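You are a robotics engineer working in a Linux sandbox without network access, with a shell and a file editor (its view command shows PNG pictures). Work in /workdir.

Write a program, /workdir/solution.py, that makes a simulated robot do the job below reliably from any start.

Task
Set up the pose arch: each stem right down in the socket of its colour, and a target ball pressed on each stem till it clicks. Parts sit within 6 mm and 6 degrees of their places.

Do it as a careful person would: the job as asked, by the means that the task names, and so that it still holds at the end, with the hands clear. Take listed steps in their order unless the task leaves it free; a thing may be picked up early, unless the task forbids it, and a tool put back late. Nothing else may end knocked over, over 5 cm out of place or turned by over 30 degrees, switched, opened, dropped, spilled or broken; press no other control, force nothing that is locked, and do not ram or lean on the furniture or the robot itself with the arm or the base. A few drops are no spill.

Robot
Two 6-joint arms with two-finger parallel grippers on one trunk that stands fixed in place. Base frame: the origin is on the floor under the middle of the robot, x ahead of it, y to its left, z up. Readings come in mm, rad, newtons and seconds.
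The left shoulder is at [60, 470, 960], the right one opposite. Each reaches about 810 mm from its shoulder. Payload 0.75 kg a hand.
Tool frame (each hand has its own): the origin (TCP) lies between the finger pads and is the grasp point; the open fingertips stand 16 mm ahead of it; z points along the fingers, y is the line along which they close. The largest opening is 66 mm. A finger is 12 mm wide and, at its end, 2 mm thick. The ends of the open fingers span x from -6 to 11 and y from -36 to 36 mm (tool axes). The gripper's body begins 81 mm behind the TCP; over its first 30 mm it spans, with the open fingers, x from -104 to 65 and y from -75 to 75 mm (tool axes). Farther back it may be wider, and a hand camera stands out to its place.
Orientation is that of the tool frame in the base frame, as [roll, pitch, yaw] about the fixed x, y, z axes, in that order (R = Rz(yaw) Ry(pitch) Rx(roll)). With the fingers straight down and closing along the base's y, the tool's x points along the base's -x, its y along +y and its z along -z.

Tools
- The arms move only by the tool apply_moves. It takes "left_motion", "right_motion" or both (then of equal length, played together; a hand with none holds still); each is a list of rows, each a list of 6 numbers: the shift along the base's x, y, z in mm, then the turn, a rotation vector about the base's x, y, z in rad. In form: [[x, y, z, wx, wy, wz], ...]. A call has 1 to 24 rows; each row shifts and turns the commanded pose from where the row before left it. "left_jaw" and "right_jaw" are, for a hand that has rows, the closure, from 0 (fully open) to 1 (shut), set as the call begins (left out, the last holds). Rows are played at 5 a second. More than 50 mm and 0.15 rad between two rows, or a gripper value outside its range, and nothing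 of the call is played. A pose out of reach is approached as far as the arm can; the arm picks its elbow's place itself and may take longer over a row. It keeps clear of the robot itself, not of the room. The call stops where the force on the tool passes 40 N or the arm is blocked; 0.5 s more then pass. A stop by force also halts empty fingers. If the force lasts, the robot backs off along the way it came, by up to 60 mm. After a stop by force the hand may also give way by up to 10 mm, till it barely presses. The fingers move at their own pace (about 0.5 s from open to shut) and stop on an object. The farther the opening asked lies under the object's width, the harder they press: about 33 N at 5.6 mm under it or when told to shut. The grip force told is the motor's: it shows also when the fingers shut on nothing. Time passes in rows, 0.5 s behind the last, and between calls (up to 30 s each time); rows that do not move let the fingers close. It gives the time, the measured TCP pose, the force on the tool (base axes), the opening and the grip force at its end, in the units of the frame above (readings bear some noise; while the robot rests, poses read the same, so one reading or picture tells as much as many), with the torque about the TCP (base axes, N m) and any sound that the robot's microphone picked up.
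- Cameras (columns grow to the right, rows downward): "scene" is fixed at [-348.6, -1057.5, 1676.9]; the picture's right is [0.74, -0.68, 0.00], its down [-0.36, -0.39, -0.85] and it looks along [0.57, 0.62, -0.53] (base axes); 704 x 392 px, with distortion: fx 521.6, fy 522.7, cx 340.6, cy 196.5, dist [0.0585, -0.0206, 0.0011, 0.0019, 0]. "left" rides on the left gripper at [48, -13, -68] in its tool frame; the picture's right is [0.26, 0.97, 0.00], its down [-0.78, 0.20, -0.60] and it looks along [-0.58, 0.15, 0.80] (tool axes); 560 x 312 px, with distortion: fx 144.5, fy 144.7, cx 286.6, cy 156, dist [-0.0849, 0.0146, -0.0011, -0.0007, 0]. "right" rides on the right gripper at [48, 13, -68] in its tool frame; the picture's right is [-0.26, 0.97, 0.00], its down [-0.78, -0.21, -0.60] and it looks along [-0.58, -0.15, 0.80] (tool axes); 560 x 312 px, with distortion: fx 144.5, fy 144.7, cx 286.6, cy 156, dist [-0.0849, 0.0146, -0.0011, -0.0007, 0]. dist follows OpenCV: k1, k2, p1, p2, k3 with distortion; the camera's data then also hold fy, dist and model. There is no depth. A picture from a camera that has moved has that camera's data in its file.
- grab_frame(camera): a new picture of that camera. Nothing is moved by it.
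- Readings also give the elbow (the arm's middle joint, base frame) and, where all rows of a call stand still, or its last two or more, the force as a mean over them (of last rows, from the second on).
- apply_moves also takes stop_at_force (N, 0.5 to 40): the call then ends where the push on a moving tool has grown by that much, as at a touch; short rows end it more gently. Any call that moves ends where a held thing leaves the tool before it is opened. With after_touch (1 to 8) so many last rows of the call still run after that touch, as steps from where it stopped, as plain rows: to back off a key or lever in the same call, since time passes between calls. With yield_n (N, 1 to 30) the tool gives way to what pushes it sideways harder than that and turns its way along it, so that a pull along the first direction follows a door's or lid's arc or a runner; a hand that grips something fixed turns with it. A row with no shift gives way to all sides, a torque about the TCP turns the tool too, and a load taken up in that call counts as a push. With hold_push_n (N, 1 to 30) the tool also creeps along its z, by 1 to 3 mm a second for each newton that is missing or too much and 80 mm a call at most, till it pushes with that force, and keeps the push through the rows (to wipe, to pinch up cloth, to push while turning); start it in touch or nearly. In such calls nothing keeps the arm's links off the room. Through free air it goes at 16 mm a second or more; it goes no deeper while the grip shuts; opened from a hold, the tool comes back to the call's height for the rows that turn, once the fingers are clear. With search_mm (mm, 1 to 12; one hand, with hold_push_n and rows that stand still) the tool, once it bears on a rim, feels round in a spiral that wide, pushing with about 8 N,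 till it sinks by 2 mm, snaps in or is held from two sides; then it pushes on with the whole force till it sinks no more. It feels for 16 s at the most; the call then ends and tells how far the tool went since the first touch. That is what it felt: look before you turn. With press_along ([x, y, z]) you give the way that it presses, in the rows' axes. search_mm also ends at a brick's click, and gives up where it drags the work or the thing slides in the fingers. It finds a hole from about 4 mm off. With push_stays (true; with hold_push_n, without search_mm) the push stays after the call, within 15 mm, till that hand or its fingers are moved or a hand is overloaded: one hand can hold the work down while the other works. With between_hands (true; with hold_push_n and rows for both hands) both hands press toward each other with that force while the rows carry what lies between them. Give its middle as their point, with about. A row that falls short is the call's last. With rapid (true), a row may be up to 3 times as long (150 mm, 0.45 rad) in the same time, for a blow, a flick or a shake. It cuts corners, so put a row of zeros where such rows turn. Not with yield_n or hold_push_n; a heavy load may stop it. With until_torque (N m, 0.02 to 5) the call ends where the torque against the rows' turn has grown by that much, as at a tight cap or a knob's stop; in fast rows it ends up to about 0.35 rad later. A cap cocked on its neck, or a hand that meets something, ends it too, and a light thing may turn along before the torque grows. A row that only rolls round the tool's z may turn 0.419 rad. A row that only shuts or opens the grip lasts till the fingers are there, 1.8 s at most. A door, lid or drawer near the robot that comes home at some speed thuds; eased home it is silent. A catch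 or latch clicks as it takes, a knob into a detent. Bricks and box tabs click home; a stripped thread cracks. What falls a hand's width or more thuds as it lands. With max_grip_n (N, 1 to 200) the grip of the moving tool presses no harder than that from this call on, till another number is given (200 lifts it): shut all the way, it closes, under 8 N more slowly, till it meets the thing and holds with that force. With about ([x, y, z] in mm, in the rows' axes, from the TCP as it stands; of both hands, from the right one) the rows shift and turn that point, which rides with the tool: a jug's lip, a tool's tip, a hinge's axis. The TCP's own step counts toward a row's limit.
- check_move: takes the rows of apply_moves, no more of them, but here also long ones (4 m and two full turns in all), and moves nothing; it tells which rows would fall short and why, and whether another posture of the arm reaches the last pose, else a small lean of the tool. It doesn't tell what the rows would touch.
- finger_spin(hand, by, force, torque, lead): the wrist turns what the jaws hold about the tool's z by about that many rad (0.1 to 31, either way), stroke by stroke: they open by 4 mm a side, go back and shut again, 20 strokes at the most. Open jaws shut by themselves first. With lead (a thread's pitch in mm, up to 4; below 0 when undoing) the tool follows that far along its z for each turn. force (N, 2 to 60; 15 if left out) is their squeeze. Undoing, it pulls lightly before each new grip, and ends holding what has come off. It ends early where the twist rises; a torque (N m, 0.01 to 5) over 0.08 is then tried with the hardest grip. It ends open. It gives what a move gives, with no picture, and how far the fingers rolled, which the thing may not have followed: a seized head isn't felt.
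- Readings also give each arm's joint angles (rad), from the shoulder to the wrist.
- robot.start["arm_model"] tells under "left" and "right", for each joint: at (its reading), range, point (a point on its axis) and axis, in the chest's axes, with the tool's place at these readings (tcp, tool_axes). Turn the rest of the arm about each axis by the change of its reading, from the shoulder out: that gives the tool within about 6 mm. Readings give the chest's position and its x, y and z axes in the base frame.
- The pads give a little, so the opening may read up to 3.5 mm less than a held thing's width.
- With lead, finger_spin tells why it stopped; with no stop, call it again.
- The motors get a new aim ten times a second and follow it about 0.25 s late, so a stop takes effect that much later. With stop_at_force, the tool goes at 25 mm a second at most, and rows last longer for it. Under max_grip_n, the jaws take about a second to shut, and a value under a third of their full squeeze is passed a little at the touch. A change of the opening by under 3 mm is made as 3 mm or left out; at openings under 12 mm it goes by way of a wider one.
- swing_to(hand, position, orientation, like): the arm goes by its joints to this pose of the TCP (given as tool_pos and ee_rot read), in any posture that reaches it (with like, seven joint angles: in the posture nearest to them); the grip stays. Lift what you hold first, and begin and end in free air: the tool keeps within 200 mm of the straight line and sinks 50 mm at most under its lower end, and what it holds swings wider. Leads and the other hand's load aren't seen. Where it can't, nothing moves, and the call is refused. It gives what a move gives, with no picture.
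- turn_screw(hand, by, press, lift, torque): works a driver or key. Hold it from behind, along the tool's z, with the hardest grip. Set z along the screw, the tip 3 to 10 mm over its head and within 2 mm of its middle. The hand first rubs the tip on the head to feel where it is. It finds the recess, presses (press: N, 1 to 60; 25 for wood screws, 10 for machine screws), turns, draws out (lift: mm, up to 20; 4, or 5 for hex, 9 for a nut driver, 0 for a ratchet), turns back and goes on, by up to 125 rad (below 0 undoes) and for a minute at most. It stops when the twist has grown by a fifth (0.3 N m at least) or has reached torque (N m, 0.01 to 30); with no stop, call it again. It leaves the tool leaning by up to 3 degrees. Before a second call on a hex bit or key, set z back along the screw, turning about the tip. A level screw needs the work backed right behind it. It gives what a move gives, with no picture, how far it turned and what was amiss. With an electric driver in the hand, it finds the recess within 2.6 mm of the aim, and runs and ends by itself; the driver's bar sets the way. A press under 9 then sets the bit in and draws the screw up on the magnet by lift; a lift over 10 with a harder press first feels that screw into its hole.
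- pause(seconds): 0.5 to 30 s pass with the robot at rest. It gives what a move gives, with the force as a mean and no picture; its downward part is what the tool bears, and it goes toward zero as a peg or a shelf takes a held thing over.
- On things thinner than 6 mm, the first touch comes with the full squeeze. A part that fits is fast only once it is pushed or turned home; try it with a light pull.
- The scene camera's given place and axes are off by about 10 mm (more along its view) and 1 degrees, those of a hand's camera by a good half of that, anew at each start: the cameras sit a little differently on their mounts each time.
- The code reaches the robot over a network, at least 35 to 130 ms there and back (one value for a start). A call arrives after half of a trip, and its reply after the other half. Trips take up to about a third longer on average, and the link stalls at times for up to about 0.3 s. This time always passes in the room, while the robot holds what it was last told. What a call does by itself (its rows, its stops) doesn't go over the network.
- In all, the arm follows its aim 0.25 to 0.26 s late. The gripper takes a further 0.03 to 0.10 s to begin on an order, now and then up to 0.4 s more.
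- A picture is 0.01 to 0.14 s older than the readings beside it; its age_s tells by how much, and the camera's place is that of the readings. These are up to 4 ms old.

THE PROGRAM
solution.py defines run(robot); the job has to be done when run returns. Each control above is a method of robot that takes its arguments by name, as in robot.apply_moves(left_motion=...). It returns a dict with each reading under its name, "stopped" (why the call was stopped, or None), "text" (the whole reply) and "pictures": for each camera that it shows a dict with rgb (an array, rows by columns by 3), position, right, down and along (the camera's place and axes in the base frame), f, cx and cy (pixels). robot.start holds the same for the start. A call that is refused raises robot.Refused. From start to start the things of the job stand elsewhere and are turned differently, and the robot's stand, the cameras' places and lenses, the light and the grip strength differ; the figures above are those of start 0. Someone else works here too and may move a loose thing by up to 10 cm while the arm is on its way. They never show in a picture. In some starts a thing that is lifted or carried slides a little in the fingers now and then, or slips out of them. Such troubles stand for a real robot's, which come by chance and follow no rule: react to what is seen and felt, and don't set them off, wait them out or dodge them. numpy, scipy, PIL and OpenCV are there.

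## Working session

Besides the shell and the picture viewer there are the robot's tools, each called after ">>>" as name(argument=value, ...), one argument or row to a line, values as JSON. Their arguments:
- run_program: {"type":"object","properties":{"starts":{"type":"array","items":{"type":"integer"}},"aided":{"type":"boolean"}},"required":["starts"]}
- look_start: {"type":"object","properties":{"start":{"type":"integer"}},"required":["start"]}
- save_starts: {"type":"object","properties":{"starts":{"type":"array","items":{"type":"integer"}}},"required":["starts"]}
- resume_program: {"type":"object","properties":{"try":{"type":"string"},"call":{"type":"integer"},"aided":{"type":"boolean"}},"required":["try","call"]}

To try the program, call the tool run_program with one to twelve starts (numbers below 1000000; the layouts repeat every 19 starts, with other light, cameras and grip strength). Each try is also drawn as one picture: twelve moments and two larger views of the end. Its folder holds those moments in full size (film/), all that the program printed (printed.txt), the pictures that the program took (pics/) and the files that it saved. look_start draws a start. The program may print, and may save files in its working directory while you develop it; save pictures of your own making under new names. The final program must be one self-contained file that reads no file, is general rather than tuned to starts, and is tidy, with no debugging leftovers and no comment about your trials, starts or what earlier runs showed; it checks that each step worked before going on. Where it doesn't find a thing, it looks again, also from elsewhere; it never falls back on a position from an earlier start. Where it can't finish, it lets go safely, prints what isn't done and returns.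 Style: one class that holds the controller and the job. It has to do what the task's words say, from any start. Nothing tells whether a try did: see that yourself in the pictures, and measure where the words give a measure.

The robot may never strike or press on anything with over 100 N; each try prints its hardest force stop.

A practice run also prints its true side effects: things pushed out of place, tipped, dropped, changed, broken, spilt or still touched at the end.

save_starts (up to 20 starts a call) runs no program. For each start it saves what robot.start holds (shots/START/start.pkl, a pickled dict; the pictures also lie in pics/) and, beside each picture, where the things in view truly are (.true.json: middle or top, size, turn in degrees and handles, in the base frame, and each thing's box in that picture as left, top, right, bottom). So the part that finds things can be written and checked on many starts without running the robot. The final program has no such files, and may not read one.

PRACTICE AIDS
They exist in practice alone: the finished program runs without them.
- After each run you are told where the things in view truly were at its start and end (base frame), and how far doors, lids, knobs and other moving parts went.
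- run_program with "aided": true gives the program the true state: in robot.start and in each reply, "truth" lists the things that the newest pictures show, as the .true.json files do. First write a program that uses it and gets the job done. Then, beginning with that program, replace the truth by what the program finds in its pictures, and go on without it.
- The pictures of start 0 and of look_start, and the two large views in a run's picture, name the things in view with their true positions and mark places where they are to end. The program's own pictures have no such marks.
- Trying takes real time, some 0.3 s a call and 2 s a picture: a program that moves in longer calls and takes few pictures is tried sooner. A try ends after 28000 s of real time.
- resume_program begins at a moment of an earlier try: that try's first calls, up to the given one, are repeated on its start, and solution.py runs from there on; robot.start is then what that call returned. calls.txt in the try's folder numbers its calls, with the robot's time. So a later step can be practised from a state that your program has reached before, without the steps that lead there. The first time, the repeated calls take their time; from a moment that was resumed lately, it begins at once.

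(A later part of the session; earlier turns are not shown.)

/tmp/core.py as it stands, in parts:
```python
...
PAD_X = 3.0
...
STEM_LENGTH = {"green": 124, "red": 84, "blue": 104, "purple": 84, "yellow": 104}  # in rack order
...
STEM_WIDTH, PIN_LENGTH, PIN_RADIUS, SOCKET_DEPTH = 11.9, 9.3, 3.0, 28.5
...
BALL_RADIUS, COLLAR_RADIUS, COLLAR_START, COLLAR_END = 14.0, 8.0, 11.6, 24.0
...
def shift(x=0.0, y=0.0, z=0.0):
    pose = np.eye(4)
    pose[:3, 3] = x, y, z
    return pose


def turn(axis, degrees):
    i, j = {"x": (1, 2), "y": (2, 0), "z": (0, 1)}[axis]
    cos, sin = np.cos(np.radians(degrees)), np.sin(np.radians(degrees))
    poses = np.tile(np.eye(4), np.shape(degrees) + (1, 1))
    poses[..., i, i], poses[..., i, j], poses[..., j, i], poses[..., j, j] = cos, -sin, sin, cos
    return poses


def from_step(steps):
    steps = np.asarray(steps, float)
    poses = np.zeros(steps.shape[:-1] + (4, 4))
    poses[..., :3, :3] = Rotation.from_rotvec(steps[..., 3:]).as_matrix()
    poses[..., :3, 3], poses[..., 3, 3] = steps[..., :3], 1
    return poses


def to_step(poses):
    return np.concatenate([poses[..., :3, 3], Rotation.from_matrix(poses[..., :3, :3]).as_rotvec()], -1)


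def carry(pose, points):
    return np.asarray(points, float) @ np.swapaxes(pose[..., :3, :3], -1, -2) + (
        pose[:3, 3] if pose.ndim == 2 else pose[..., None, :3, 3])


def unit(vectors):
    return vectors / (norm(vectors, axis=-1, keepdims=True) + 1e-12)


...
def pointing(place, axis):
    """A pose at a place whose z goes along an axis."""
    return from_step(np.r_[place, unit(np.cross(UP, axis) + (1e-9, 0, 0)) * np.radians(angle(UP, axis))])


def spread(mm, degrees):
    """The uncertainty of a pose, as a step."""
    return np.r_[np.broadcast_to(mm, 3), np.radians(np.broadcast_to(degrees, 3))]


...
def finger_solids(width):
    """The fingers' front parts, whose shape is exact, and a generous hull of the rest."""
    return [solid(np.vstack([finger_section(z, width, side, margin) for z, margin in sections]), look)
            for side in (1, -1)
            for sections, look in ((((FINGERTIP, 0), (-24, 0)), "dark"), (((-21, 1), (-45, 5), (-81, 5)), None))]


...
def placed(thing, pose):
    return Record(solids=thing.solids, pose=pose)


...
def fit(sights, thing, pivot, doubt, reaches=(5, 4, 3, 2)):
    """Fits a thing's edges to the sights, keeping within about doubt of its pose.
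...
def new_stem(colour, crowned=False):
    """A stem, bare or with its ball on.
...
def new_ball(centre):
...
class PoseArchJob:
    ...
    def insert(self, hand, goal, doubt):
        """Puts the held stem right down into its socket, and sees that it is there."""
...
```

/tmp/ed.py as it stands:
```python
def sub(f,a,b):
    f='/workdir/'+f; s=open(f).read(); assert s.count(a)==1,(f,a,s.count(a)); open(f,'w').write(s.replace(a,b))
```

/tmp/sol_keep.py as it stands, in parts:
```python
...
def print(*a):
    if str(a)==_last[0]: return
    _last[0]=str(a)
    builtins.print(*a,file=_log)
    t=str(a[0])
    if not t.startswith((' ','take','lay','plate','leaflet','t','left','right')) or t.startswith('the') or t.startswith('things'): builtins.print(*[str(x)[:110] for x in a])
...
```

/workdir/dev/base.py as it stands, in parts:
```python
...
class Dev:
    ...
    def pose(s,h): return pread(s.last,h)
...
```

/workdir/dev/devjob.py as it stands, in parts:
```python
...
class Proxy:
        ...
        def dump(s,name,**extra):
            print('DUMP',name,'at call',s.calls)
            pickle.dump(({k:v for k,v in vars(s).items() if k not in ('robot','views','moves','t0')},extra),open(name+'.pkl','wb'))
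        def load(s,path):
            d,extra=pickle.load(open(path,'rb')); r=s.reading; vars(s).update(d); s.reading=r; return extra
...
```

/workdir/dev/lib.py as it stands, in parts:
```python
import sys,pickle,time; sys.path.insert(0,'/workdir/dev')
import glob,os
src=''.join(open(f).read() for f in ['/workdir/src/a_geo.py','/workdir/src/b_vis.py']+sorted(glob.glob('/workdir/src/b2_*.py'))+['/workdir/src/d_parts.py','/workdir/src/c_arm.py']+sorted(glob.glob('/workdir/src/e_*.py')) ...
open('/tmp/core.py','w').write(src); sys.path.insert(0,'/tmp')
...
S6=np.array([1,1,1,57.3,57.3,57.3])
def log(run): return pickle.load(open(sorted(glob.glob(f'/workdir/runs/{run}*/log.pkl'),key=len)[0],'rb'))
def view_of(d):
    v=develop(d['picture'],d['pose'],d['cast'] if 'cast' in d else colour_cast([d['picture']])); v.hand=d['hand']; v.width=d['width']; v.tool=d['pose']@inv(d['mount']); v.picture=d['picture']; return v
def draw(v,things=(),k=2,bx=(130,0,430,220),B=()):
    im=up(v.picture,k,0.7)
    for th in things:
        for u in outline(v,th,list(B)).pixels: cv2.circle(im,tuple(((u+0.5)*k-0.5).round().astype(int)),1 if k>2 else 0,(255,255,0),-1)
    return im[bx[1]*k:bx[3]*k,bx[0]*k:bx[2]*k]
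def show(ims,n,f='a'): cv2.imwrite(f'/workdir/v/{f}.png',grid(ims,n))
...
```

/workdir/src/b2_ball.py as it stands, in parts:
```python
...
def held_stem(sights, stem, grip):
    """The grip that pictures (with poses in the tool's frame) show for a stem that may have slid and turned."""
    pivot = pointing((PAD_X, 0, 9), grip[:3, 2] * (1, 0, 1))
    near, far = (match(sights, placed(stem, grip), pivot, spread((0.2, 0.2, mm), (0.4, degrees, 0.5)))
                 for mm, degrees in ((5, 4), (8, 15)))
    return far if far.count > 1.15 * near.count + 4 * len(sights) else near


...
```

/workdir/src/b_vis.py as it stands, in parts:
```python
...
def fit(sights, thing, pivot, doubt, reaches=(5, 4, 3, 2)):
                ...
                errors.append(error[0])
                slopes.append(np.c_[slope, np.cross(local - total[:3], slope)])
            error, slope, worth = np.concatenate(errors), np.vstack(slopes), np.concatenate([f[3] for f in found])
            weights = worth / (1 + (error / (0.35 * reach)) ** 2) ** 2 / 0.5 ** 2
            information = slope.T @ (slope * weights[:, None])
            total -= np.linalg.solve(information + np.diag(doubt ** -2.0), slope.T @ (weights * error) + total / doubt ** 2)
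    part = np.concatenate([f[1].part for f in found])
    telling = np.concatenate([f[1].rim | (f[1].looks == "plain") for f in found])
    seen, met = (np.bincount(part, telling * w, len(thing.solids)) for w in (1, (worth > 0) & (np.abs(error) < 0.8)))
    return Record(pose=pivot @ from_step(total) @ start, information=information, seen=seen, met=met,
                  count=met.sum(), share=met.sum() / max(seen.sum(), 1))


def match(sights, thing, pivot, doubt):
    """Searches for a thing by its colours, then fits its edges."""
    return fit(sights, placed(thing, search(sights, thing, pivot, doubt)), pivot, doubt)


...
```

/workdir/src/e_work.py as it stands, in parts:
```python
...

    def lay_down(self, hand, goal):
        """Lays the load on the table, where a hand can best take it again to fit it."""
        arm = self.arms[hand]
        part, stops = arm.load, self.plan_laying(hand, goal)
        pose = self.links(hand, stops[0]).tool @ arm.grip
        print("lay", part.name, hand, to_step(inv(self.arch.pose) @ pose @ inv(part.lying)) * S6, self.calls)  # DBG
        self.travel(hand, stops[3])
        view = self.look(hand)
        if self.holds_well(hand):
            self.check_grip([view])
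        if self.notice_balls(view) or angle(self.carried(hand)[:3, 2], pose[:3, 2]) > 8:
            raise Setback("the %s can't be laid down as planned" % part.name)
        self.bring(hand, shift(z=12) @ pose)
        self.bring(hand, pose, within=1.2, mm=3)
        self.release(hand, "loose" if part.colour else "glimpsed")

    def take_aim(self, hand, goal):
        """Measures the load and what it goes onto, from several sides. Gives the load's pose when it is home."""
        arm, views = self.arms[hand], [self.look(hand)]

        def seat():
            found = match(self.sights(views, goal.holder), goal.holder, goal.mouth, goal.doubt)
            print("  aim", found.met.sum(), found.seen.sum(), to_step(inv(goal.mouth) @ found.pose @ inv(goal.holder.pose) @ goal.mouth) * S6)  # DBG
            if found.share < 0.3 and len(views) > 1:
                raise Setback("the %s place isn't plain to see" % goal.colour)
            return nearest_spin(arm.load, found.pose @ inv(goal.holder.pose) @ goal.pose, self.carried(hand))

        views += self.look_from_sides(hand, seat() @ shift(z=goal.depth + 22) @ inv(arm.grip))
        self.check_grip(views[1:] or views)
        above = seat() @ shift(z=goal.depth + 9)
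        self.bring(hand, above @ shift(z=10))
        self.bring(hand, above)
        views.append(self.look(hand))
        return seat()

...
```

View /workdir/v/a.png

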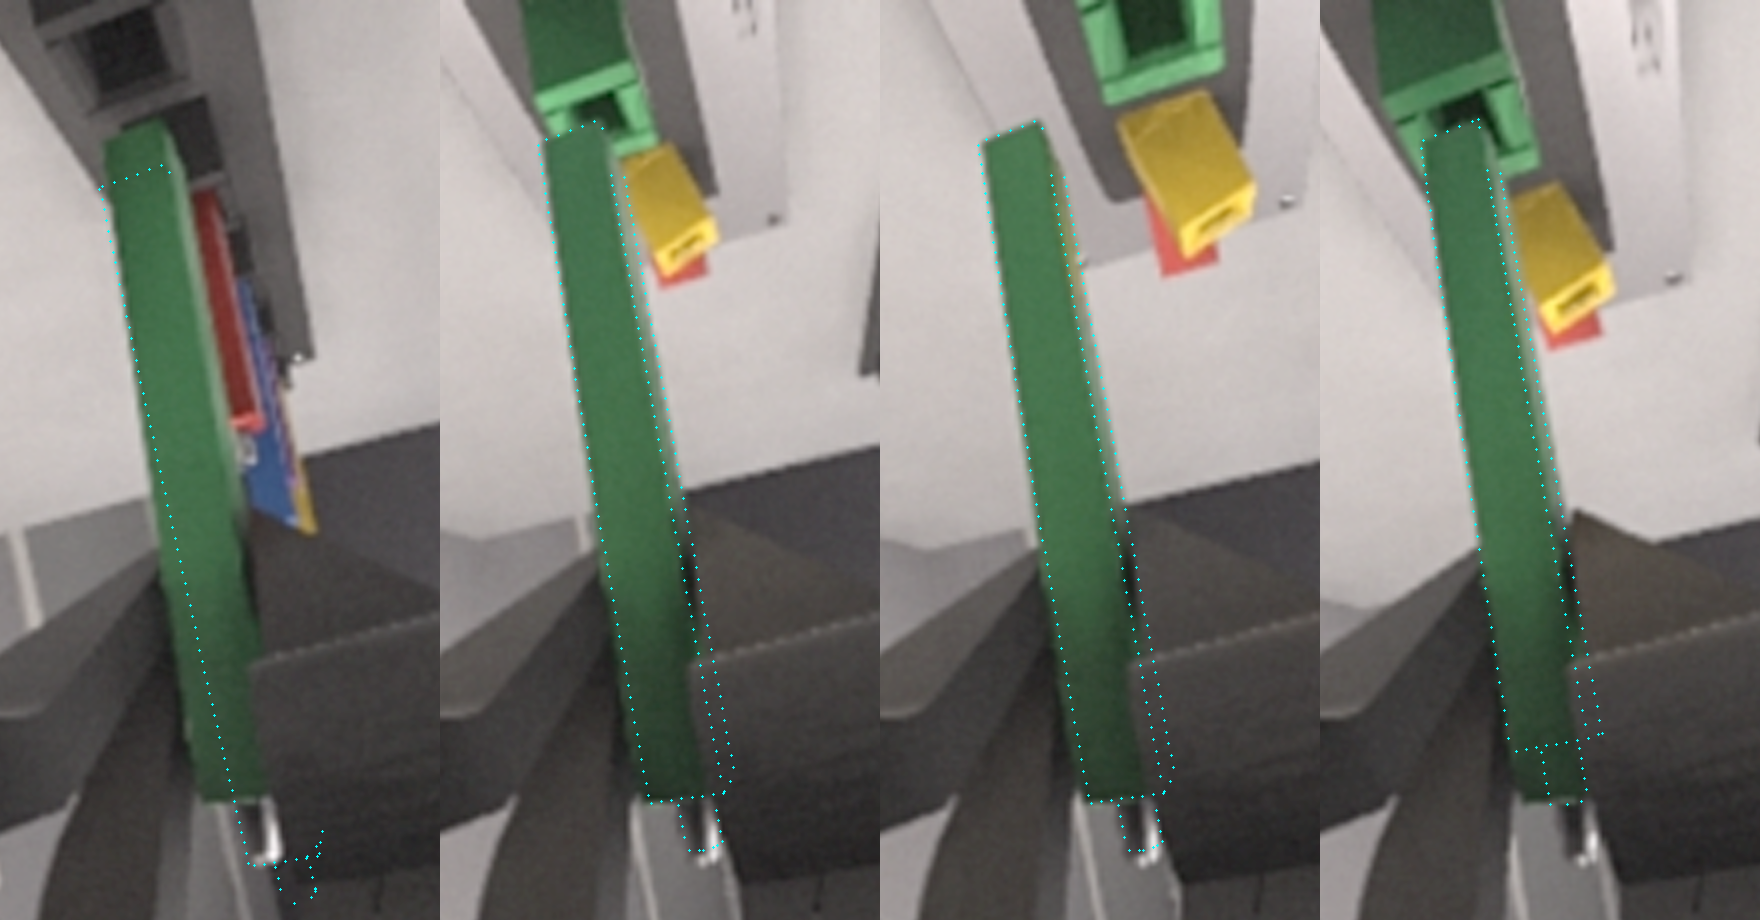

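```bash
cd /workdir; rm -f /tmp/balls.pkl; cat > /tmp/r38.py <<'E'
import sys; sys.path.insert(0,'/workdir/dev')
from lib import *
import glob
S=[];B=[]
for f in sorted(glob.glob('/workdir/runs/03[1578]_*/log.pkl')):
    run=f.split('/')[-2]; V,M=pickle.load(open(f,'rb'))
    pecks=[]
    for l in open(f.replace('.pkl','.txt')):
        if 'PECK' in l:
            t=l.split(); k=t.index('at'); pecks.append((int(t[-1]),t[5]=='in',float(t[k+1]),float(t[k+2]),float(t[k+4])))
    e=None
    for d in V:
        if not d['load']: e=None; continue
        if d['by'][0]=='take': e=dict(run=run,name=d['load'],views=[],grip=d['grip']); (B if d['load']=='ball' else S).append(e)
        if e is not None and len(e['views'])<5 and not e.get('closed'):
            e['views'].append({k:d[k] for k in ('call','cast','picture','pose','hand','width','mount','grip','by')})
            if d['by'][0]=='take_aim' and len(e['views'])>2 or d['by'][0]=='lay_down':
                e['closed']=True; nxt=min([x['call'] for x in V if x['call']>d['call'] and x['by'][0] in('insert','press','lay_down')],default=1e9)
                e['pecks']=[p for p in pecks if d['call']<p[0]<=nxt]
print(len(S),len(B)); pickle.dump(S,open('/tmp/stems.pkl','wb')); pickle.dump(B,open('/tmp/hballs.pkl','wb'))
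E
python3 /tmp/r38.py; ls -la /tmp/stems.pkl /tmp/hballs.pkl; grep -n "def finger_solids" -A22 src/a_geo.py; grep -n "def stem_solids" -A22 src/a_geo.py; grep -n "def pointing" -A10 src/a_geo.py
```

```text
289 250
-rw-r--r-- 1 agent agent 586103038 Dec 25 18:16 /tmp/hballs.pkl
-rw-r--r-- 1 agent agent 629156356 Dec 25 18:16 /tmp/stems.pkl
242:def finger_solids(width):
243-    """The fingers' front parts, whose shape is exact, and a generous hull of the rest."""
244-    return [solid(np.vstack([finger_section(z, width, side, margin) for z, margin in sections]), look)
245-            for side in (1, -1)
246-            for sections, look in ((((FINGERTIP, 0), (-24, 0)), "dark"), (((-21, 1), (-45, 5), (-81, 5)), None))]
247-
248-
249-def hand_points(width):
250-    """Points on the hand, each with the room that it needs."""
251-    fingers = np.vstack([finger_section(z, width, side) for side in (1, -1) for z in np.linspace(FINGERTIP, -81, 14)])
252-    body = np.array(list(product(np.linspace(-35, 35, 5), np.linspace(-75, 75, 9), (-81, -111))) +
253-                    list(product(np.linspace(-104, 65, 11), (-28, 0, 28), (-81, -110, -140))) +
254-                    list(product((40, 62), (-30, -10, 10, 30), (-62,))), float)
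255-    points = np.vstack([fingers, body])
256-    return points, np.interp(points[:, 2], (-81, 5, FINGERTIP), (8, 1, 0))
257-
258-
259-def distances(points, body, reach):
260-    """How far points lie outside a solid; right where this is under reach, else too little."""
261-    far = norm(points - body.centre, axis=1) - body.radius
262-    close = far < reach
263-    if len(body.planes) < 100 and close.any():
264-        far[close] = (points[close] @ body.planes[:, :3].T + body.planes[:, 3]).max(1)
222:def stem_solids(colour):
223-    """A stem has its origin in its foot and its z toward the pin."""
224-    shoulder = STEM_LENGTH[colour] - PIN_LENGTH
225-    return [solid(box(STEM_WIDTH, STEM_WIDTH, (0, shoulder)), colour),
226-            solid(cylinder(PIN_RADIUS, shoulder - 1, STEM_LENGTH[colour]), "plain")]
227-
228-
229-def ball_solids():
230-    """A ball has its origin in the sphere's middle and its collar toward -z."""
231-    return [solid(sphere(BALL_RADIUS, 400), "plain"), solid(cylinder(COLLAR_RADIUS, -COLLAR_END, -COLLAR_START), "plain")]
232-
233-
234-def finger_section(z, width, side, margin=0.0):
235-    """The corners of a finger's cross-section at z, in the tool's frame."""
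236-    levels = (-81, -30, FINGERTIP)
237-    x_low, x_high, inner, outer = (np.interp(z, levels, values) for values in (
238-        (-24, -17.6, -1.7), (24, 17.4, 8.25), (4.4, 4.4, 0), (44, 21.5, 1.9)))
239-    return box((x_low - margin, x_high + margin), side * (width / 2 + np.array([inner - margin, outer + margin])), (z,))
240-
241-
242-def finger_solids(width):
243-    """The fingers' front parts, whose shape is exact, and a generous hull of the rest."""
244-    return [solid(np.vstack([finger_section(z, width, side, margin) for z, margin in sections]), look)
98:def pointing(place, axis):
99-    """A pose at a place whose z goes along an axis."""
100-    return from_step(np.r_[place, unit(np.cross(UP, axis) + (1e-9, 0, 0)) * np.radians(angle(UP, axis))])
101-
102-
103-def spread(mm, degrees):
104-    """The uncertainty of a pose, as a step."""
105-    return np.r_[np.broadcast_to(mm, 3), np.radians(np.broadcast_to(degrees, 3))]
106-
107-
108-DOWN, UP = turn("y", 180), np.array([0.0, 0.0, 1.0])
```

```bash
cd /workdir; cat > /tmp/r39.py <<'E'
import sys; sys.path.insert(0,'/workdir/dev')
from lib import *
S=pickle.load(open('/tmp/stems.pkl','rb'))
def sights(ds):
    out=[]
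    for d in ds:
        v=view_of(d); v.pose=d['mount']; out.append((v,[Record(solids=finger_solids(d['width'])[::2],pose=np.eye(4))]))
    return out
def rel(G,H):
    p=pointing((PAD_X,0,9),G[:3,2]*(1,0,1)); s=to_step(inv(p)@H@inv(G)@p)*S6; return s[[0,2,4]]
if __name__=='__main__':
  rows=[]
  for k,e in enumerate(S):
    G=e['grip']; W=e['views']; st=new_stem(e['name'].split()[0])
    v=sights(W[:1]+W[-1:])
    p=pointing((PAD_X,0,9),G[:3,2]*(1,0,1))
    r=[]
    for s in v:
        f=fit([s],placed(st,G),p,spread((0.2,0.2,1.5),(0.4,1.2,0.5)),(4,3,2)); r.append(f)
    pk=e.get('pecks') or []
    rows.append((k,r[0].share,r[1].share,rel(G,W[min(1,len(W)-1)]['grip']),rel(G,W[-1]['grip']),len(pk),pk[-1][4] if pk else np.nan,[r_.met[1]/max(r_.seen[1],1) for r_ in r]))
  pickle.dump(rows,open('/tmp/r39.pkl','wb'))
  sh=np.array([r[1:3] for r in rows]); print(np.percentile(sh,[1,3,10,50],axis=0).T)
  for r in rows:
    e=S[r[0]]
    if max(r[1:3])<0.62 or np.abs(r[4][1:]).max()>4.5 or r[5]>2 or abs(r[6])>4:
        tool=e['views'][0]['pose']@inv(e['views'][0]['mount']); p=pointing((PAD_X,0,9),e['grip'][:3,2]*(1,0,1))
        print(r[0],e['run'][2:],e['name'][:3],e['views'][0]['hand'][0],'stay %.2f %.2f'%r[1:3],r[3].round(1),r[4].round(1),'pecks',r[5],'z',r[6],'g',(-tool[2,:3]@p[:3,:3])[[0,2]].round(1))
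E
time python3 /tmp/r39.py
```

```text
[[0.54 0.62 0.71 0.81]
 [0.55 0.58 0.62 0.73]]
15 1_start196 yel l stay 0.79 0.72 [-0.4  1.   4. ] [-0.5  1.1  4.6] pecks 1 z 0.46 g [ 0. -1.]
74 1_start208 blu l stay 0.86 0.63 [ 0.1 -0.5 -1.5] [ 0.1 -0.5 -1.5] pecks 6 z -1.86 g [ 0. -1.]
75 1_start208 blu r stay 0.85 0.56 [ 0.2 -0.3 -1.3] [ 0.4 -4.3 -0.4] pecks 6 z -1.86 g [ 1. -0.]
108 5_start2004 pur r stay 0.59 0.59 [-0.1  2.5  3.1] [-0.3  2.4  2.3] pecks 2 z 2.3 g [1. 0.]
136 7_start3004 blu l stay 0.88 0.78 [ 0.  -0.5 -0.9] [ 0.  -0.5 -0.9] pecks 1 z 15.92 g [ 0. -1.]
137 7_start3004 blu r stay 0.66 0.61 [ 0.2 -3.7 -3.4] [  1.3 -13.8  -7.8] pecks 1 z 15.92 g [ 1. -0.]
142 7_start3005 pur l stay 0.52 0.61 [ 0.  -7.4 -0.5] [ 0.  -7.4 -0.5] pecks 1 z 1.29 g [ 0. -1.]
152 7_start3006 blu r stay 0.65 0.73 [ 0.1  0.  -6.7] [ 0.3  0.  -6.8] pecks 1 z -0.42 g [1.  0.1]
167 7_start3009 gre r stay 0.14 0.14 [ -0.5 -12.6  -6.1] [  1.6 -20.3 -11.8] pecks 1 z 4.87 g [ 0. -1.]
168 7_start3009 gre l stay 0.84 0.73 [-0.1 -4.2 -3.9] [-0.2 -4.2 -1.8] pecks 3 z 25.68 g [1. 0.]
175 7_start3009 blu r stay 0.75 0.59 [-0.1  0.1  0.3] [-0.1 -2.  -4.6] pecks 1 z 0.34 g [1. 0.]
216 8_start3014 blu l stay 0.51 0.59 [  0.3 -14.4  -1.6] [  0.3 -14.4  -1.6] pecks 1 z -0.36 g [-0. -1.]
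234 8_start3017 red l stay 0.79 0.71 [ 0.   0.6 -0. ] [ 0.  -1.6  4.6] pecks 1 z 0.27 g [-0. -1.]
235 8_start3017 pur l stay 0.76 0.86 [-0.  -0.2 -1.4] [-0.  -0.2 -1.4] pecks 3 z 0.61 g [ 0. -1.]
236 8_start3017 pur r stay 0.64 0.68 [-0.   1.9  4.5] [-0.5  1.1  1.8] pecks 3 z 0.61 g [ 1. -0.]
249 8_start3019 red l stay 0.58 0.40 [-0.1 -4.9 -2.3] [ 0.1 -4.7 -2.5] pecks 1 z -0.98 g [ 0. -1.]
251 8_start3019 pur r stay 0.56 0.58 [-0.1  2.3  2.8] [-0.3 -0.6 -2.1] pecks 1 z -1.42 g [1. 0.]
257 8_start3020 pur l stay 0.76 0.77 [ 0.2 -5.7 -7.3] [ 0.2 -5.7 -7.3] pecks 1 z 0.0 g [ 0. -1.]
258 8_start3020 pur r stay 0.92 0.71 [-0.   0.8  0.5] [ 0.   0.4 -4.8] pecks 1 z 0.0 g [1. 0.]
real	0m22.133s
user	0m21.995s
sys	0m0.440s
```

```bash
cd /workdir; cat > /tmp/r40.py <<'E'
import sys; sys.path.insert(0,'/tmp')
from r39 import *
ims=[]
for k in (137,142,216,249,257,152,15,168,108,251):
    e=S[k]; d=e['views'][0]; (v,B),=sights([d]); st=new_stem(e['name'].split()[0])
    im=draw(v,[placed(st,e['grip'])],4,(250,10,298,235) if d['hand']=='right' else (270,10,318,235),B); cv2.putText(im,str(k),(2,20),0,0.7,(0,255,255),2); ims.append(im)
show(ims,10)
E
python3 /tmp/r40.py
```

```text
(no output)
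```

View /workdir/v/a.png

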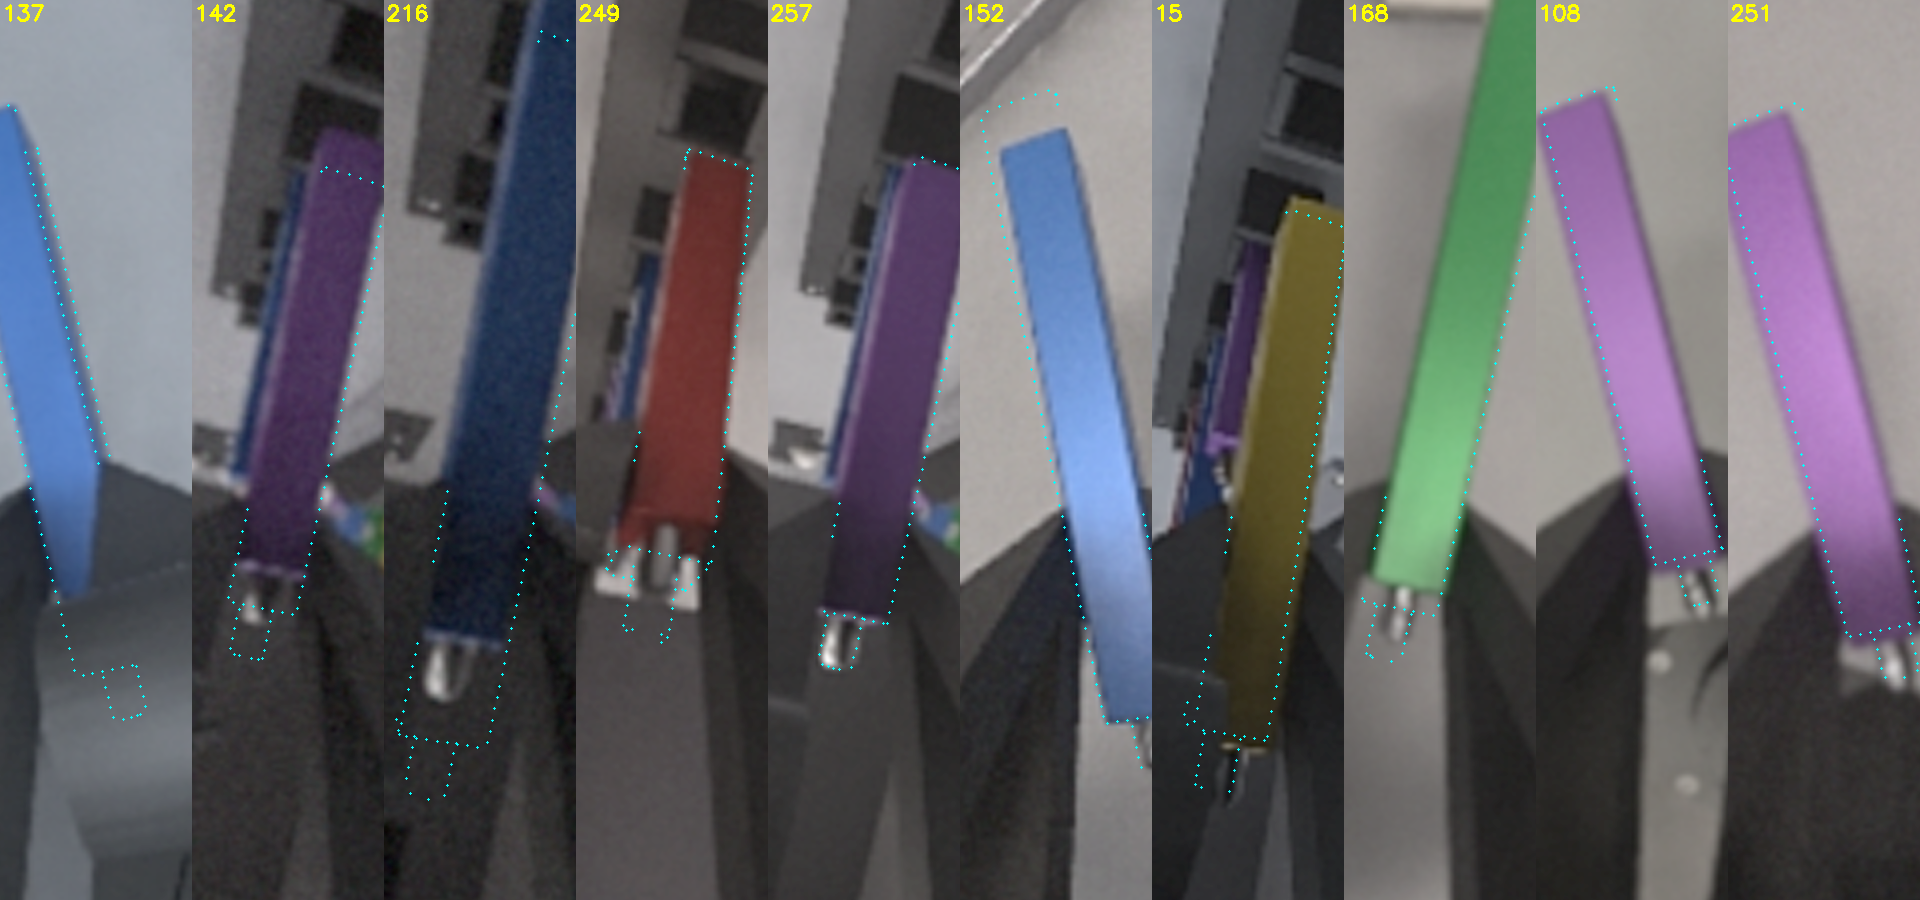

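```bash
cd /workdir; python3 - <<'E'
import sys; sys.path.insert(0,'/tmp')
from ed import sub
sub('src/b_vis.py','''    seen, met = (np.bincount(part, telling * w, len(thing.solids)) for w in (1, (worth > 0) & (np.abs(error) < 0.8)))
    return Record(pose=pivot @ from_step(total) @ start, information=information, seen=seen, met=met,
                  count=met.sum(), share=met.sum() / max(seen.sum(), 1))''','''    hits = telling & (worth > 0) & (np.abs(error) < 0.8)
    seen, met = (np.bincount(part, these, len(thing.solids)) for these in (telling, hits))
    return Record(pose=pivot @ from_step(total) @ start, information=information, seen=seen, met=met, count=met.sum(),
                  share=met.sum() / max(seen.sum(), 1), points=np.vstack([f[1].points for f in found])[hits])''')
E
cat > /tmp/r41.py <<'E'
import sys; sys.path.insert(0,'/tmp')
from r39 import *
out=[]
for k,e in enumerate(S):
    W=e['views']; st=new_stem(e['name'].split()[0]); L=STEM_LENGTH[st.colour]-PIN_LENGTH
    side=[d for d in W if d['by'][0]=='look_from_sides']
    for tag,ds in (('take',W[:1]),('aim',side or W[1:2])):
        if not ds: continue
        G=ds[0]['grip']; s=sights(ds); p=pointing((PAD_X,0,9),G[:3,2]*(1,0,1))
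        F=[fit(s,placed(st,G),p,spread((0.2,0.2,2),(0.4,2,0.5)))]+[match(s,placed(st,G),p,spread((0.2,0.2,mm),(0.4,dg,0.5))) for mm,dg in ((5,4),(8,15))]
        out.append((k,tag,len(ds),[(f.count,(f.points[:,2]<0.1).sum(),(f.points[:,2]>L-0.1).sum(),f.share,*rel(G,f.pose)[1:],norm((f.pose-G)[:3,3]),*f.pose[:3,3]) for f in F]))
pickle.dump(out,open('/tmp/r41.pkl','wb'))
E
time python3 /tmp/r41.py; cat > /tmp/r42.py <<'E'
import pickle,numpy as np
np.set_printoptions(precision=1,suppress=True,linewidth=200)
O=pickle.load(open('/tmp/r41.pkl','rb'))
for k,tag,n,F in O:
    F=np.array(F); F[:,:3]/=n
    d=np.linalg.norm(F[:,7:]-F[0,7:],axis=1)
    sc=F[:,0]+3*(F[:,1]+F[:,2])
    old=2 if F[2,0]>1.15*F[1,0]+4 else 1
    if d[old]>2 or (d[np.argmax(sc)]>2 and sc.max()>sc[0]+8): print(k,tag,'old',old,' | '.join('%3.0f e%2.0f,%2.0f sc%3.0f s%5.1f r%5.1f'%(f[0],f[1],f[2],s,f[4],f[5]) for f,s in zip(F,sc)))
E
python3 /tmp/r42.py
```

```text
18 take old 1  39 e 7,14 sc102 s -0.0 r  0.1 |  49 e 7,17 sc121 s  1.8 r  2.5 |  48 e 6,17 sc117 s  1.8 r  2.5
39 take old 1  57 e 5,17 sc123 s  1.3 r  1.1 |  56 e 5,16 sc119 s  3.1 r  3.6 |  57 e 5,17 sc123 s  2.9 r  3.5
56 take old 1  95 e 6,16 sc161 s -0.5 r -2.0 | 102 e 7,16 sc171 s  0.7 r -0.3 | 101 e 7,15 sc167 s  0.7 r -0.3
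58 aim old 1  77 e 0,19 sc134 s  0.6 r -0.9 |  82 e 6,19 sc157 s  0.9 r -4.7 |  80 e 5,18 sc149 s  0.9 r -4.6
60 aim old 1  80 e 6, 8 sc122 s  0.0 r  0.2 |  81 e 6,15 sc144 s  1.2 r  1.6 |  80 e 6, 7 sc119 s  1.3 r  1.8
69 aim old 1 130 e 6,10 sc177 s -0.1 r  0.6 | 139 e 6,16 sc204 s -1.6 r -0.8 | 138 e 6,16 sc203 s -1.6 r -0.8
75 aim old 1  55 e 4, 3 sc 76 s -1.2 r  3.2 |  60 e 3,10 sc 98 s -4.0 r  0.9 |  60 e 3, 9 sc 96 s -4.0 r  0.9
112 take old 1  64 e 7,20 sc145 s  0.1 r -1.4 |  63 e 6,16 sc129 s  1.6 r  0.6 |  62 e 6,16 sc128 s  1.6 r  0.6
124 take old 1  68 e 0,17 sc119 s  2.4 r  0.2 |  65 e 0,15 sc110 s  2.7 r  1.8 |  67 e 0,16 sc115 s  2.8 r  2.5
124 aim old 1  70 e 0,16 sc116 s -0.1 r  0.1 |  72 e 0,18 sc128 s  0.1 r  1.8 |  73 e 1,17 sc127 s  0.3 r  2.4
129 take old 1  44 e 5,11 sc 92 s  1.1 r  2.6 |  48 e 6,15 sc111 s  2.3 r  4.4 |  48 e 6,15 sc111 s  2.3 r  4.4
129 aim old 1  46 e 5,10 sc 92 s  0.6 r  0.5 |  49 e 7,10 sc100 s -2.6 r -4.2 |  49 e 7,10 sc100 s -2.6 r -4.3
135 aim old 1  66 e 6, 5 sc 98 s -0.3 r -0.5 |  64 e 6, 4 sc 94 s -1.8 r -2.1 |  64 e 6, 4 sc 94 s -1.9 r -2.2
137 take old 1  67 e 5, 1 sc 85 s -2.5 r -2.3 |  67 e 5, 0 sc 82 s -3.7 r -3.4 |  73 e 7, 3 sc103 s -5.2 r -4.7
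137 aim old 1  60 e 2, 0 sc 66 s  0.1 r  0.1 |  56 e 2, 2 sc 70 s-10.2 r -4.4 |  58 e 2, 3 sc 74 s-10.4 r -4.6
142 take old 1  40 e 1, 4 sc 55 s  1.3 r -1.9 |  50 e 5,10 sc 95 s -7.4 r -0.5 |  51 e 6,10 sc 99 s -7.4 r -0.5
145 take old 1  74 e 0,20 sc134 s  0.5 r  1.8 |  75 e 1,19 sc135 s  0.4 r -0.1 |  75 e 0,20 sc135 s  0.6 r  2.1
152 take old 1  55 e 0,16 sc103 s  0.1 r -1.4 |  63 e 7,14 sc126 s  0.0 r -6.7 |  64 e 7,14 sc127 s  0.0 r -6.7
157 take old 1  49 e 7,10 sc100 s -0.0 r -0.9 |  52 e 7,10 sc103 s -1.2 r -2.4 |  52 e 7,10 sc103 s -1.2 r -2.4
167 take old 1  19 e 0, 4 sc 31 s  0.4 r -2.0 |  65 e 6,14 sc125 s-12.6 r -6.1 |  70 e 5, 6 sc103 s-21.8 r-14.7
167 aim old 1  64 e 5,12 sc115 s  0.3 r -0.0 |  59 e 6, 6 sc 94 s -7.8 r -5.7 |  62 e 4,10 sc106 s -8.7 r -6.4
168 take old 1  56 e 0,15 sc101 s -3.0 r -2.4 |  62 e 0,20 sc122 s -4.2 r -3.9 |  62 e 0,20 sc122 s -4.2 r -4.7
195 take old 1  64 e 6,18 sc136 s  0.8 r  1.3 |  51 e 8,19 sc132 s  2.1 r  3.2 |  45 e 8,15 sc114 s  1.4 r  2.2
216 take old 1  45 e 0, 5 sc 60 s -1.2 r -1.3 |  61 e 1,17 sc115 s-14.4 r -1.6 |  62 e 1,17 sc116 s-14.4 r -1.7
228 take old 1  84 e 6,16 sc150 s -0.3 r  0.9 |  75 e 6,10 sc123 s -4.1 r -3.5 |  72 e 6,13 sc129 s -8.1 r -7.6
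228 aim old 1  79 e 6,11 sc130 s -0.3 r -0.1 |  79 e 6,12 sc133 s -0.3 r -0.1 |  80 e 6,14 sc140 s -3.0 r -2.6
236 take old 1  72 e 6,10 sc120 s -0.8 r -1.3 |  75 e 9,16 sc150 s  1.9 r  4.5 |  72 e 9,14 sc141 s  1.9 r  4.5
237 take old 1  65 e 7,17 sc137 s  0.5 r  0.4 |  65 e 7,19 sc143 s -1.0 r -1.3 |  64 e 7,19 sc142 s -1.0 r -1.3
251 aim old 1  49 e 6, 9 sc 94 s -0.4 r -0.9 |  53 e 6,12 sc106 s -2.8 r -4.9 |  54 e 6,12 sc107 s -2.9 r -5.0
257 take old 1  53 e 6,18 sc125 s -0.3 r -1.2 |  42 e 5, 8 sc 81 s -5.7 r -7.3 |  37 e 5, 2 sc 58 s -2.9 r -4.8
257 aim old 1  45 e 5,10 sc 90 s -0.1 r  0.3 |  47 e 6,10 sc 95 s -0.1 r  0.2 |  48 e 6,13 sc105 s  2.7 r  2.9
258 aim old 1  46 e 0,13 sc 84 s -0.2 r -2.4 |  54 e 7,14 sc116 s -0.3 r -5.2 |  54 e 7,14 sc115 s -0.3 r -5.3
274 take old 1  56 e 8,14 sc122 s  1.0 r  0.9 |  57 e 7,16 sc126 s  2.6 r  2.3 |  58 e 7,16 sc127 s  2.6 r  2.3
283 aim old 1  75 e 8,18 sc154 s  0.0 r  0.1 | 114 e 9,14 sc182 s  1.1 r  1.6 | 113 e 8,14 sc180 s  1.1 r  1.6
real	1m9.356s
user	1m9.252s
sys	0m0.492s
```

```bash
cd /workdir; cat > /tmp/e4.py <<'E'
import sys; sys.path.insert(0,'/tmp')
from ed import sub
sub('src/b2_ball.py','''    pivot = pointing((PAD_X, 0, 9), grip[:3, 2] * (1, 0, 1))
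    near, far = (match(sights, placed(stem, grip), pivot, spread((0.2, 0.2, mm), (0.4, degrees, 0.5)))
                 for mm, degrees in ((5, 4), (8, 15)))
    return far if far.count > 1.15 * near.count + 4 * len(sights) else near
''','''    pivot, held = pointing((PAD_X, 0, 9), grip[:3, 2] * (1, 0, 1)), placed(stem, grip)
    stayed, near, far = (method(sights, held, pivot, spread((0.2, 0.2, mm), (0.4, degrees, 0.5)))
                         for method, mm, degrees in ((fit, 2, 2), (match, 5, 4), (match, 8, 15)))

    def merit(found):  # Its long edges look much the same after a slide; the ends tell.
        ends = (found.points[:, 2] < 0.1) | (found.points[:, 2] > STEM_LENGTH[stem.colour] - PIN_LENGTH - 0.1)
        change = norm((found.pose - stayed.pose)[:3, 3])
        return (found.count + 3 * ends.sum()) / len(sights) - 3 * change - 4 * (found is not stayed)

    return max(stayed, near, far, key=merit)
''')
E
python3 /tmp/e4.py; python3 - <<'E'
import glob,numpy as np
for f in sorted(glob.glob('/workdir/runs/0[23][0-9]_*/log.txt')):
    if int(f.split('/')[-2][:3])<28: continue
    seq=[]
    for l in open(f):
        if l.startswith('   push'): seq.append([float(x) for x in l.replace('[',' ').replace(']',' ').split()[1:7]])
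        elif 'PECK' in l:
            t=l.split(); s=np.array(seq); seq=[]
            if len(s)<2: continue
            lo,hi=(12,23) if t[3]=='stem' else (3.6,5.5)
            z=s[:,4]; st=(z[:-1]-z[1:]<0.9)&(z[1:]>lo)&(z[1:]<hi)
            if st.any(): print(f.split('/')[-2],*t[1:6],z[1:][st].round(1),'end',z[-1])
E
cat > /tmp/r43.py <<'E'
import sys; sys.path.insert(0,'/workdir/dev')
from lib import *
S=pickle.load(open('/tmp/hballs.pkl','rb')); ball=new_ball(np.zeros(3))
def sights(ds):
    out=[]
    for d in ds:
        v=view_of(d); v.pose=d['mount']; out.append((v,[Record(solids=finger_solids(d['width'])[::2],pose=np.eye(4))]))
    return out
M=np.array([0,0,-COLLAR_END])
if __name__=='__main__':
  out=[]
  for k,e in enumerate(S):
    W=e['views']; pk=e.get('pecks')
    if not pk or len(W)<4: continue
    s=sights(W[1:]); G=W[-1]['grip']; eye=s[0][0].pose[:3,3]; c=G[:3,3]; p=pointing(c,(c-eye)*(1,0,1)); m0=carry(G,M); los=unit((m0-eye)*(1,0,1))
    F=[]
    for dz,th in ((0,0),(3,0),(-2,0),(2,12),(2,-12),(0,12),(0,-12),(6,12),(6,-12)):
        st=p@shift(z=dz)@turn('y',th)@inv(p)@G
        f=fit(s,placed(ball,st),p,spread((2,0.3,2),(1.5,5,1.5)),(3,2,2)); F.append((f.count/len(s),f.share,(carry(f.pose,M)-m0)@los,(f.pose[:3,3]-c)@los,to_step(inv(p)@f.pose@inv(G)@p)[4]*57.3))
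    f=fit(s,placed(ball,G),p,spread((2,0.2,0.15),(0.8,0.6,0.8)),(3,2,2))
    out.append((k,e['run'],len(pk),pk[-1] if pk[-1][1] else None,(f.count/len(s),f.share),np.array(F)))
  pickle.dump(out,open('/tmp/r43.pkl','wb'))
E
time python3 /tmp/r43.py
```

```text
031_start204 red left ball 0 in [4.7] end 0.17
031_start208 purple right ball 1 in [5.3] end 1.03
032_start383 purple right stem 0 miss [19.2 19.  18.4 16.8] end 16.83
032_start383 purple right stem 1 in [18.  18.  17.4] end -51.62
035_start2005 blue right ball 9 in [5.1] end -0.36
036_start573 red left ball 0 miss [5.4 5.4 5.  4.8 4.5 4. ] end 3.5
036_start573 red left ball 2 in [5.3 4.8 4.6 4.2] end 0.98
036_start574 red left ball 0 in [4.9] end -0.14
036_start587 purple right ball 1 in [5.2] end -0.64
037_start3004 blue right stem 0 miss [17.1 16.6 16.2 15.9] end 15.92
037_start3008 blue right ball 0 in [4.9] end -0.11
037_start3009 green right stem 0 in [21.1 20.9 20.2] end 4.87
037_start3012 yellow right ball 2 in [5.2] end -1.23
real	1m30.387s
user	1m30.080s
sys	0m0.509s
```

```bash
cd /workdir; cat > /tmp/r44.py <<'E'
import pickle,numpy as np
np.set_printoptions(precision=1,suppress=True,linewidth=200)
O=pickle.load(open('/tmp/r43.pkl','rb'))
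X=[]
for k,run,n,pk,st,F in O:
    b=F[np.argmax(F[:,0]-0.3*np.abs(F[:,2]))]
    X.append((k,n,pk[2] if pk else np.nan,pk[3] if pk else np.nan,st[0],st[1],*b,F[0,2]))
X=np.array(X); ok=~np.isnan(X[:,2])
print(len(X),'first-peck: mouth',np.percentile(X[X[:,1]==1,8],[2,10,50,90,98]),'gain',np.percentile((X[:,6]/X[:,4])[X[:,1]==1],[10,50,90,98]).round(2)*100)
for c,name in ((8,'best mouth'),(9,'centre'),(10,'turn'),(11,'local mouth')): print(name,np.corrcoef(X[ok,2],X[ok,c])[0,1].round(2),np.polyfit(X[ok,c],X[ok,2],1).round(2).tolist(),X[ok,c].std().round(1))
print('at sd',X[ok,2].std(),X[ok,3].std())
for x in X[X[:,1]>6]: print('%3d n%2d at %5.1f %5.1f stay %3.0f %.2f | best %3.0f %.2f mouth %5.1f centre %5.1f turn %5.1f | local %5.1f'%tuple(x))
E
python3 /tmp/r44.py
```

```text
206 first-peck: mouth [-1.8 -0.9  0.5  2.3  4.4] gain [100. 106. 121. 128.]
best mouth 0.54 [0.3, -0.48] 1.9
centre 0.45 [0.47, -0.63] 1.0
turn -0.35 [-0.09, -0.16] 3.9
local mouth 0.53 [0.35, -0.56] 1.6
at sd 1.0462300963311892 0.6252809994723547
 23 n 8 at  -1.6   0.5 stay  64 0.75 | best  76 0.77 mouth  -0.7 centre   1.1 turn   4.2 | local  -0.2
 27 n12 at  -1.9  -0.1 stay  81 0.80 | best  82 0.82 mouth  -0.9 centre  -0.7 turn   0.5 | local  -1.0
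 52 n 8 at  -2.8  -0.7 stay  72 0.80 | best  74 0.81 mouth  -2.1 centre  -0.9 turn   2.9 | local  -2.4
 53 n24 at   nan   nan stay  69 0.79 | best  71 0.80 mouth  -0.1 centre  -0.5 turn  -0.9 | local  -0.1
 62 n11 at   2.7  -0.2 stay  53 0.67 | best  69 0.82 mouth   4.1 centre   1.9 turn  -5.5 | local   4.1
 63 n21 at   2.2  -0.1 stay  38 0.49 | best  63 0.82 mouth   3.8 centre   3.7 turn  -0.3 | local   2.5
 69 n 9 at   1.6  -0.3 stay  64 0.76 | best  68 0.84 mouth   2.3 centre   1.5 turn  -1.9 | local   2.2
 73 n 7 at   1.6  -0.7 stay  57 0.70 | best  56 0.67 mouth   0.6 centre   2.3 turn   4.0 | local   3.4
 88 n 8 at   1.0   0.2 stay  53 0.72 | best  70 0.78 mouth   3.8 centre   2.7 turn  -2.6 | local   3.5
 95 n24 at   nan   nan stay  50 0.59 | best  70 0.74 mouth   2.0 centre   3.1 turn   2.4 | local   4.6
100 n19 at  -0.1  -1.1 stay  52 0.66 | best  70 0.83 mouth  -3.8 centre   1.7 turn  13.3 | local  -3.9
101 n10 at   2.3   0.1 stay  41 0.54 | best  56 0.71 mouth   4.7 centre   3.0 turn  -4.2 | local   4.1
106 n 7 at   1.9  -0.3 stay  88 0.87 | best  88 0.89 mouth   1.1 centre   0.8 turn  -0.9 | local   1.1
113 n 7 at  -1.8  -0.8 stay  63 0.80 | best  70 0.80 mouth  -0.2 centre  -0.2 turn  -0.2 | local  -0.2
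114 n 8 at   1.7  -0.8 stay  54 0.69 | best  65 0.81 mouth   4.1 centre   1.8 turn  -5.3 | local   4.1
123 n20 at   1.9   0.1 stay  70 0.75 | best  90 0.93 mouth   5.4 centre   0.7 turn -12.8 | local   1.4
131 n 7 at  -2.4   0.1 stay  65 0.73 | best  68 0.75 mouth   0.0 centre  -0.2 turn  -0.5 | local   0.1
163 n 8 at   1.7   0.3 stay  63 0.71 | best  67 0.76 mouth   4.1 centre   1.2 turn  -7.2 | local   4.1
181 n24 at   2.5  -0.9 stay  54 0.66 | best  74 0.88 mouth   5.6 centre   3.4 turn  -5.4 | local   5.1
209 n 9 at   1.4   1.1 stay  62 0.70 | best  70 0.78 mouth   3.2 centre   1.9 turn  -3.2 | local   3.3
213 n24 at   nan   nan stay  45 0.58 | best  52 0.50 mouth  -4.4 centre  -0.0 turn  10.7 | local  -0.4
232 n16 at   1.4   0.4 stay  60 0.64 | best  60 0.72 mouth   2.2 centre   1.5 turn  -1.7 | local   2.5
233 n11 at   2.8  -0.0 stay  51 0.68 | best  68 0.78 mouth   3.2 centre   2.7 turn  -1.1 | local   2.7
```

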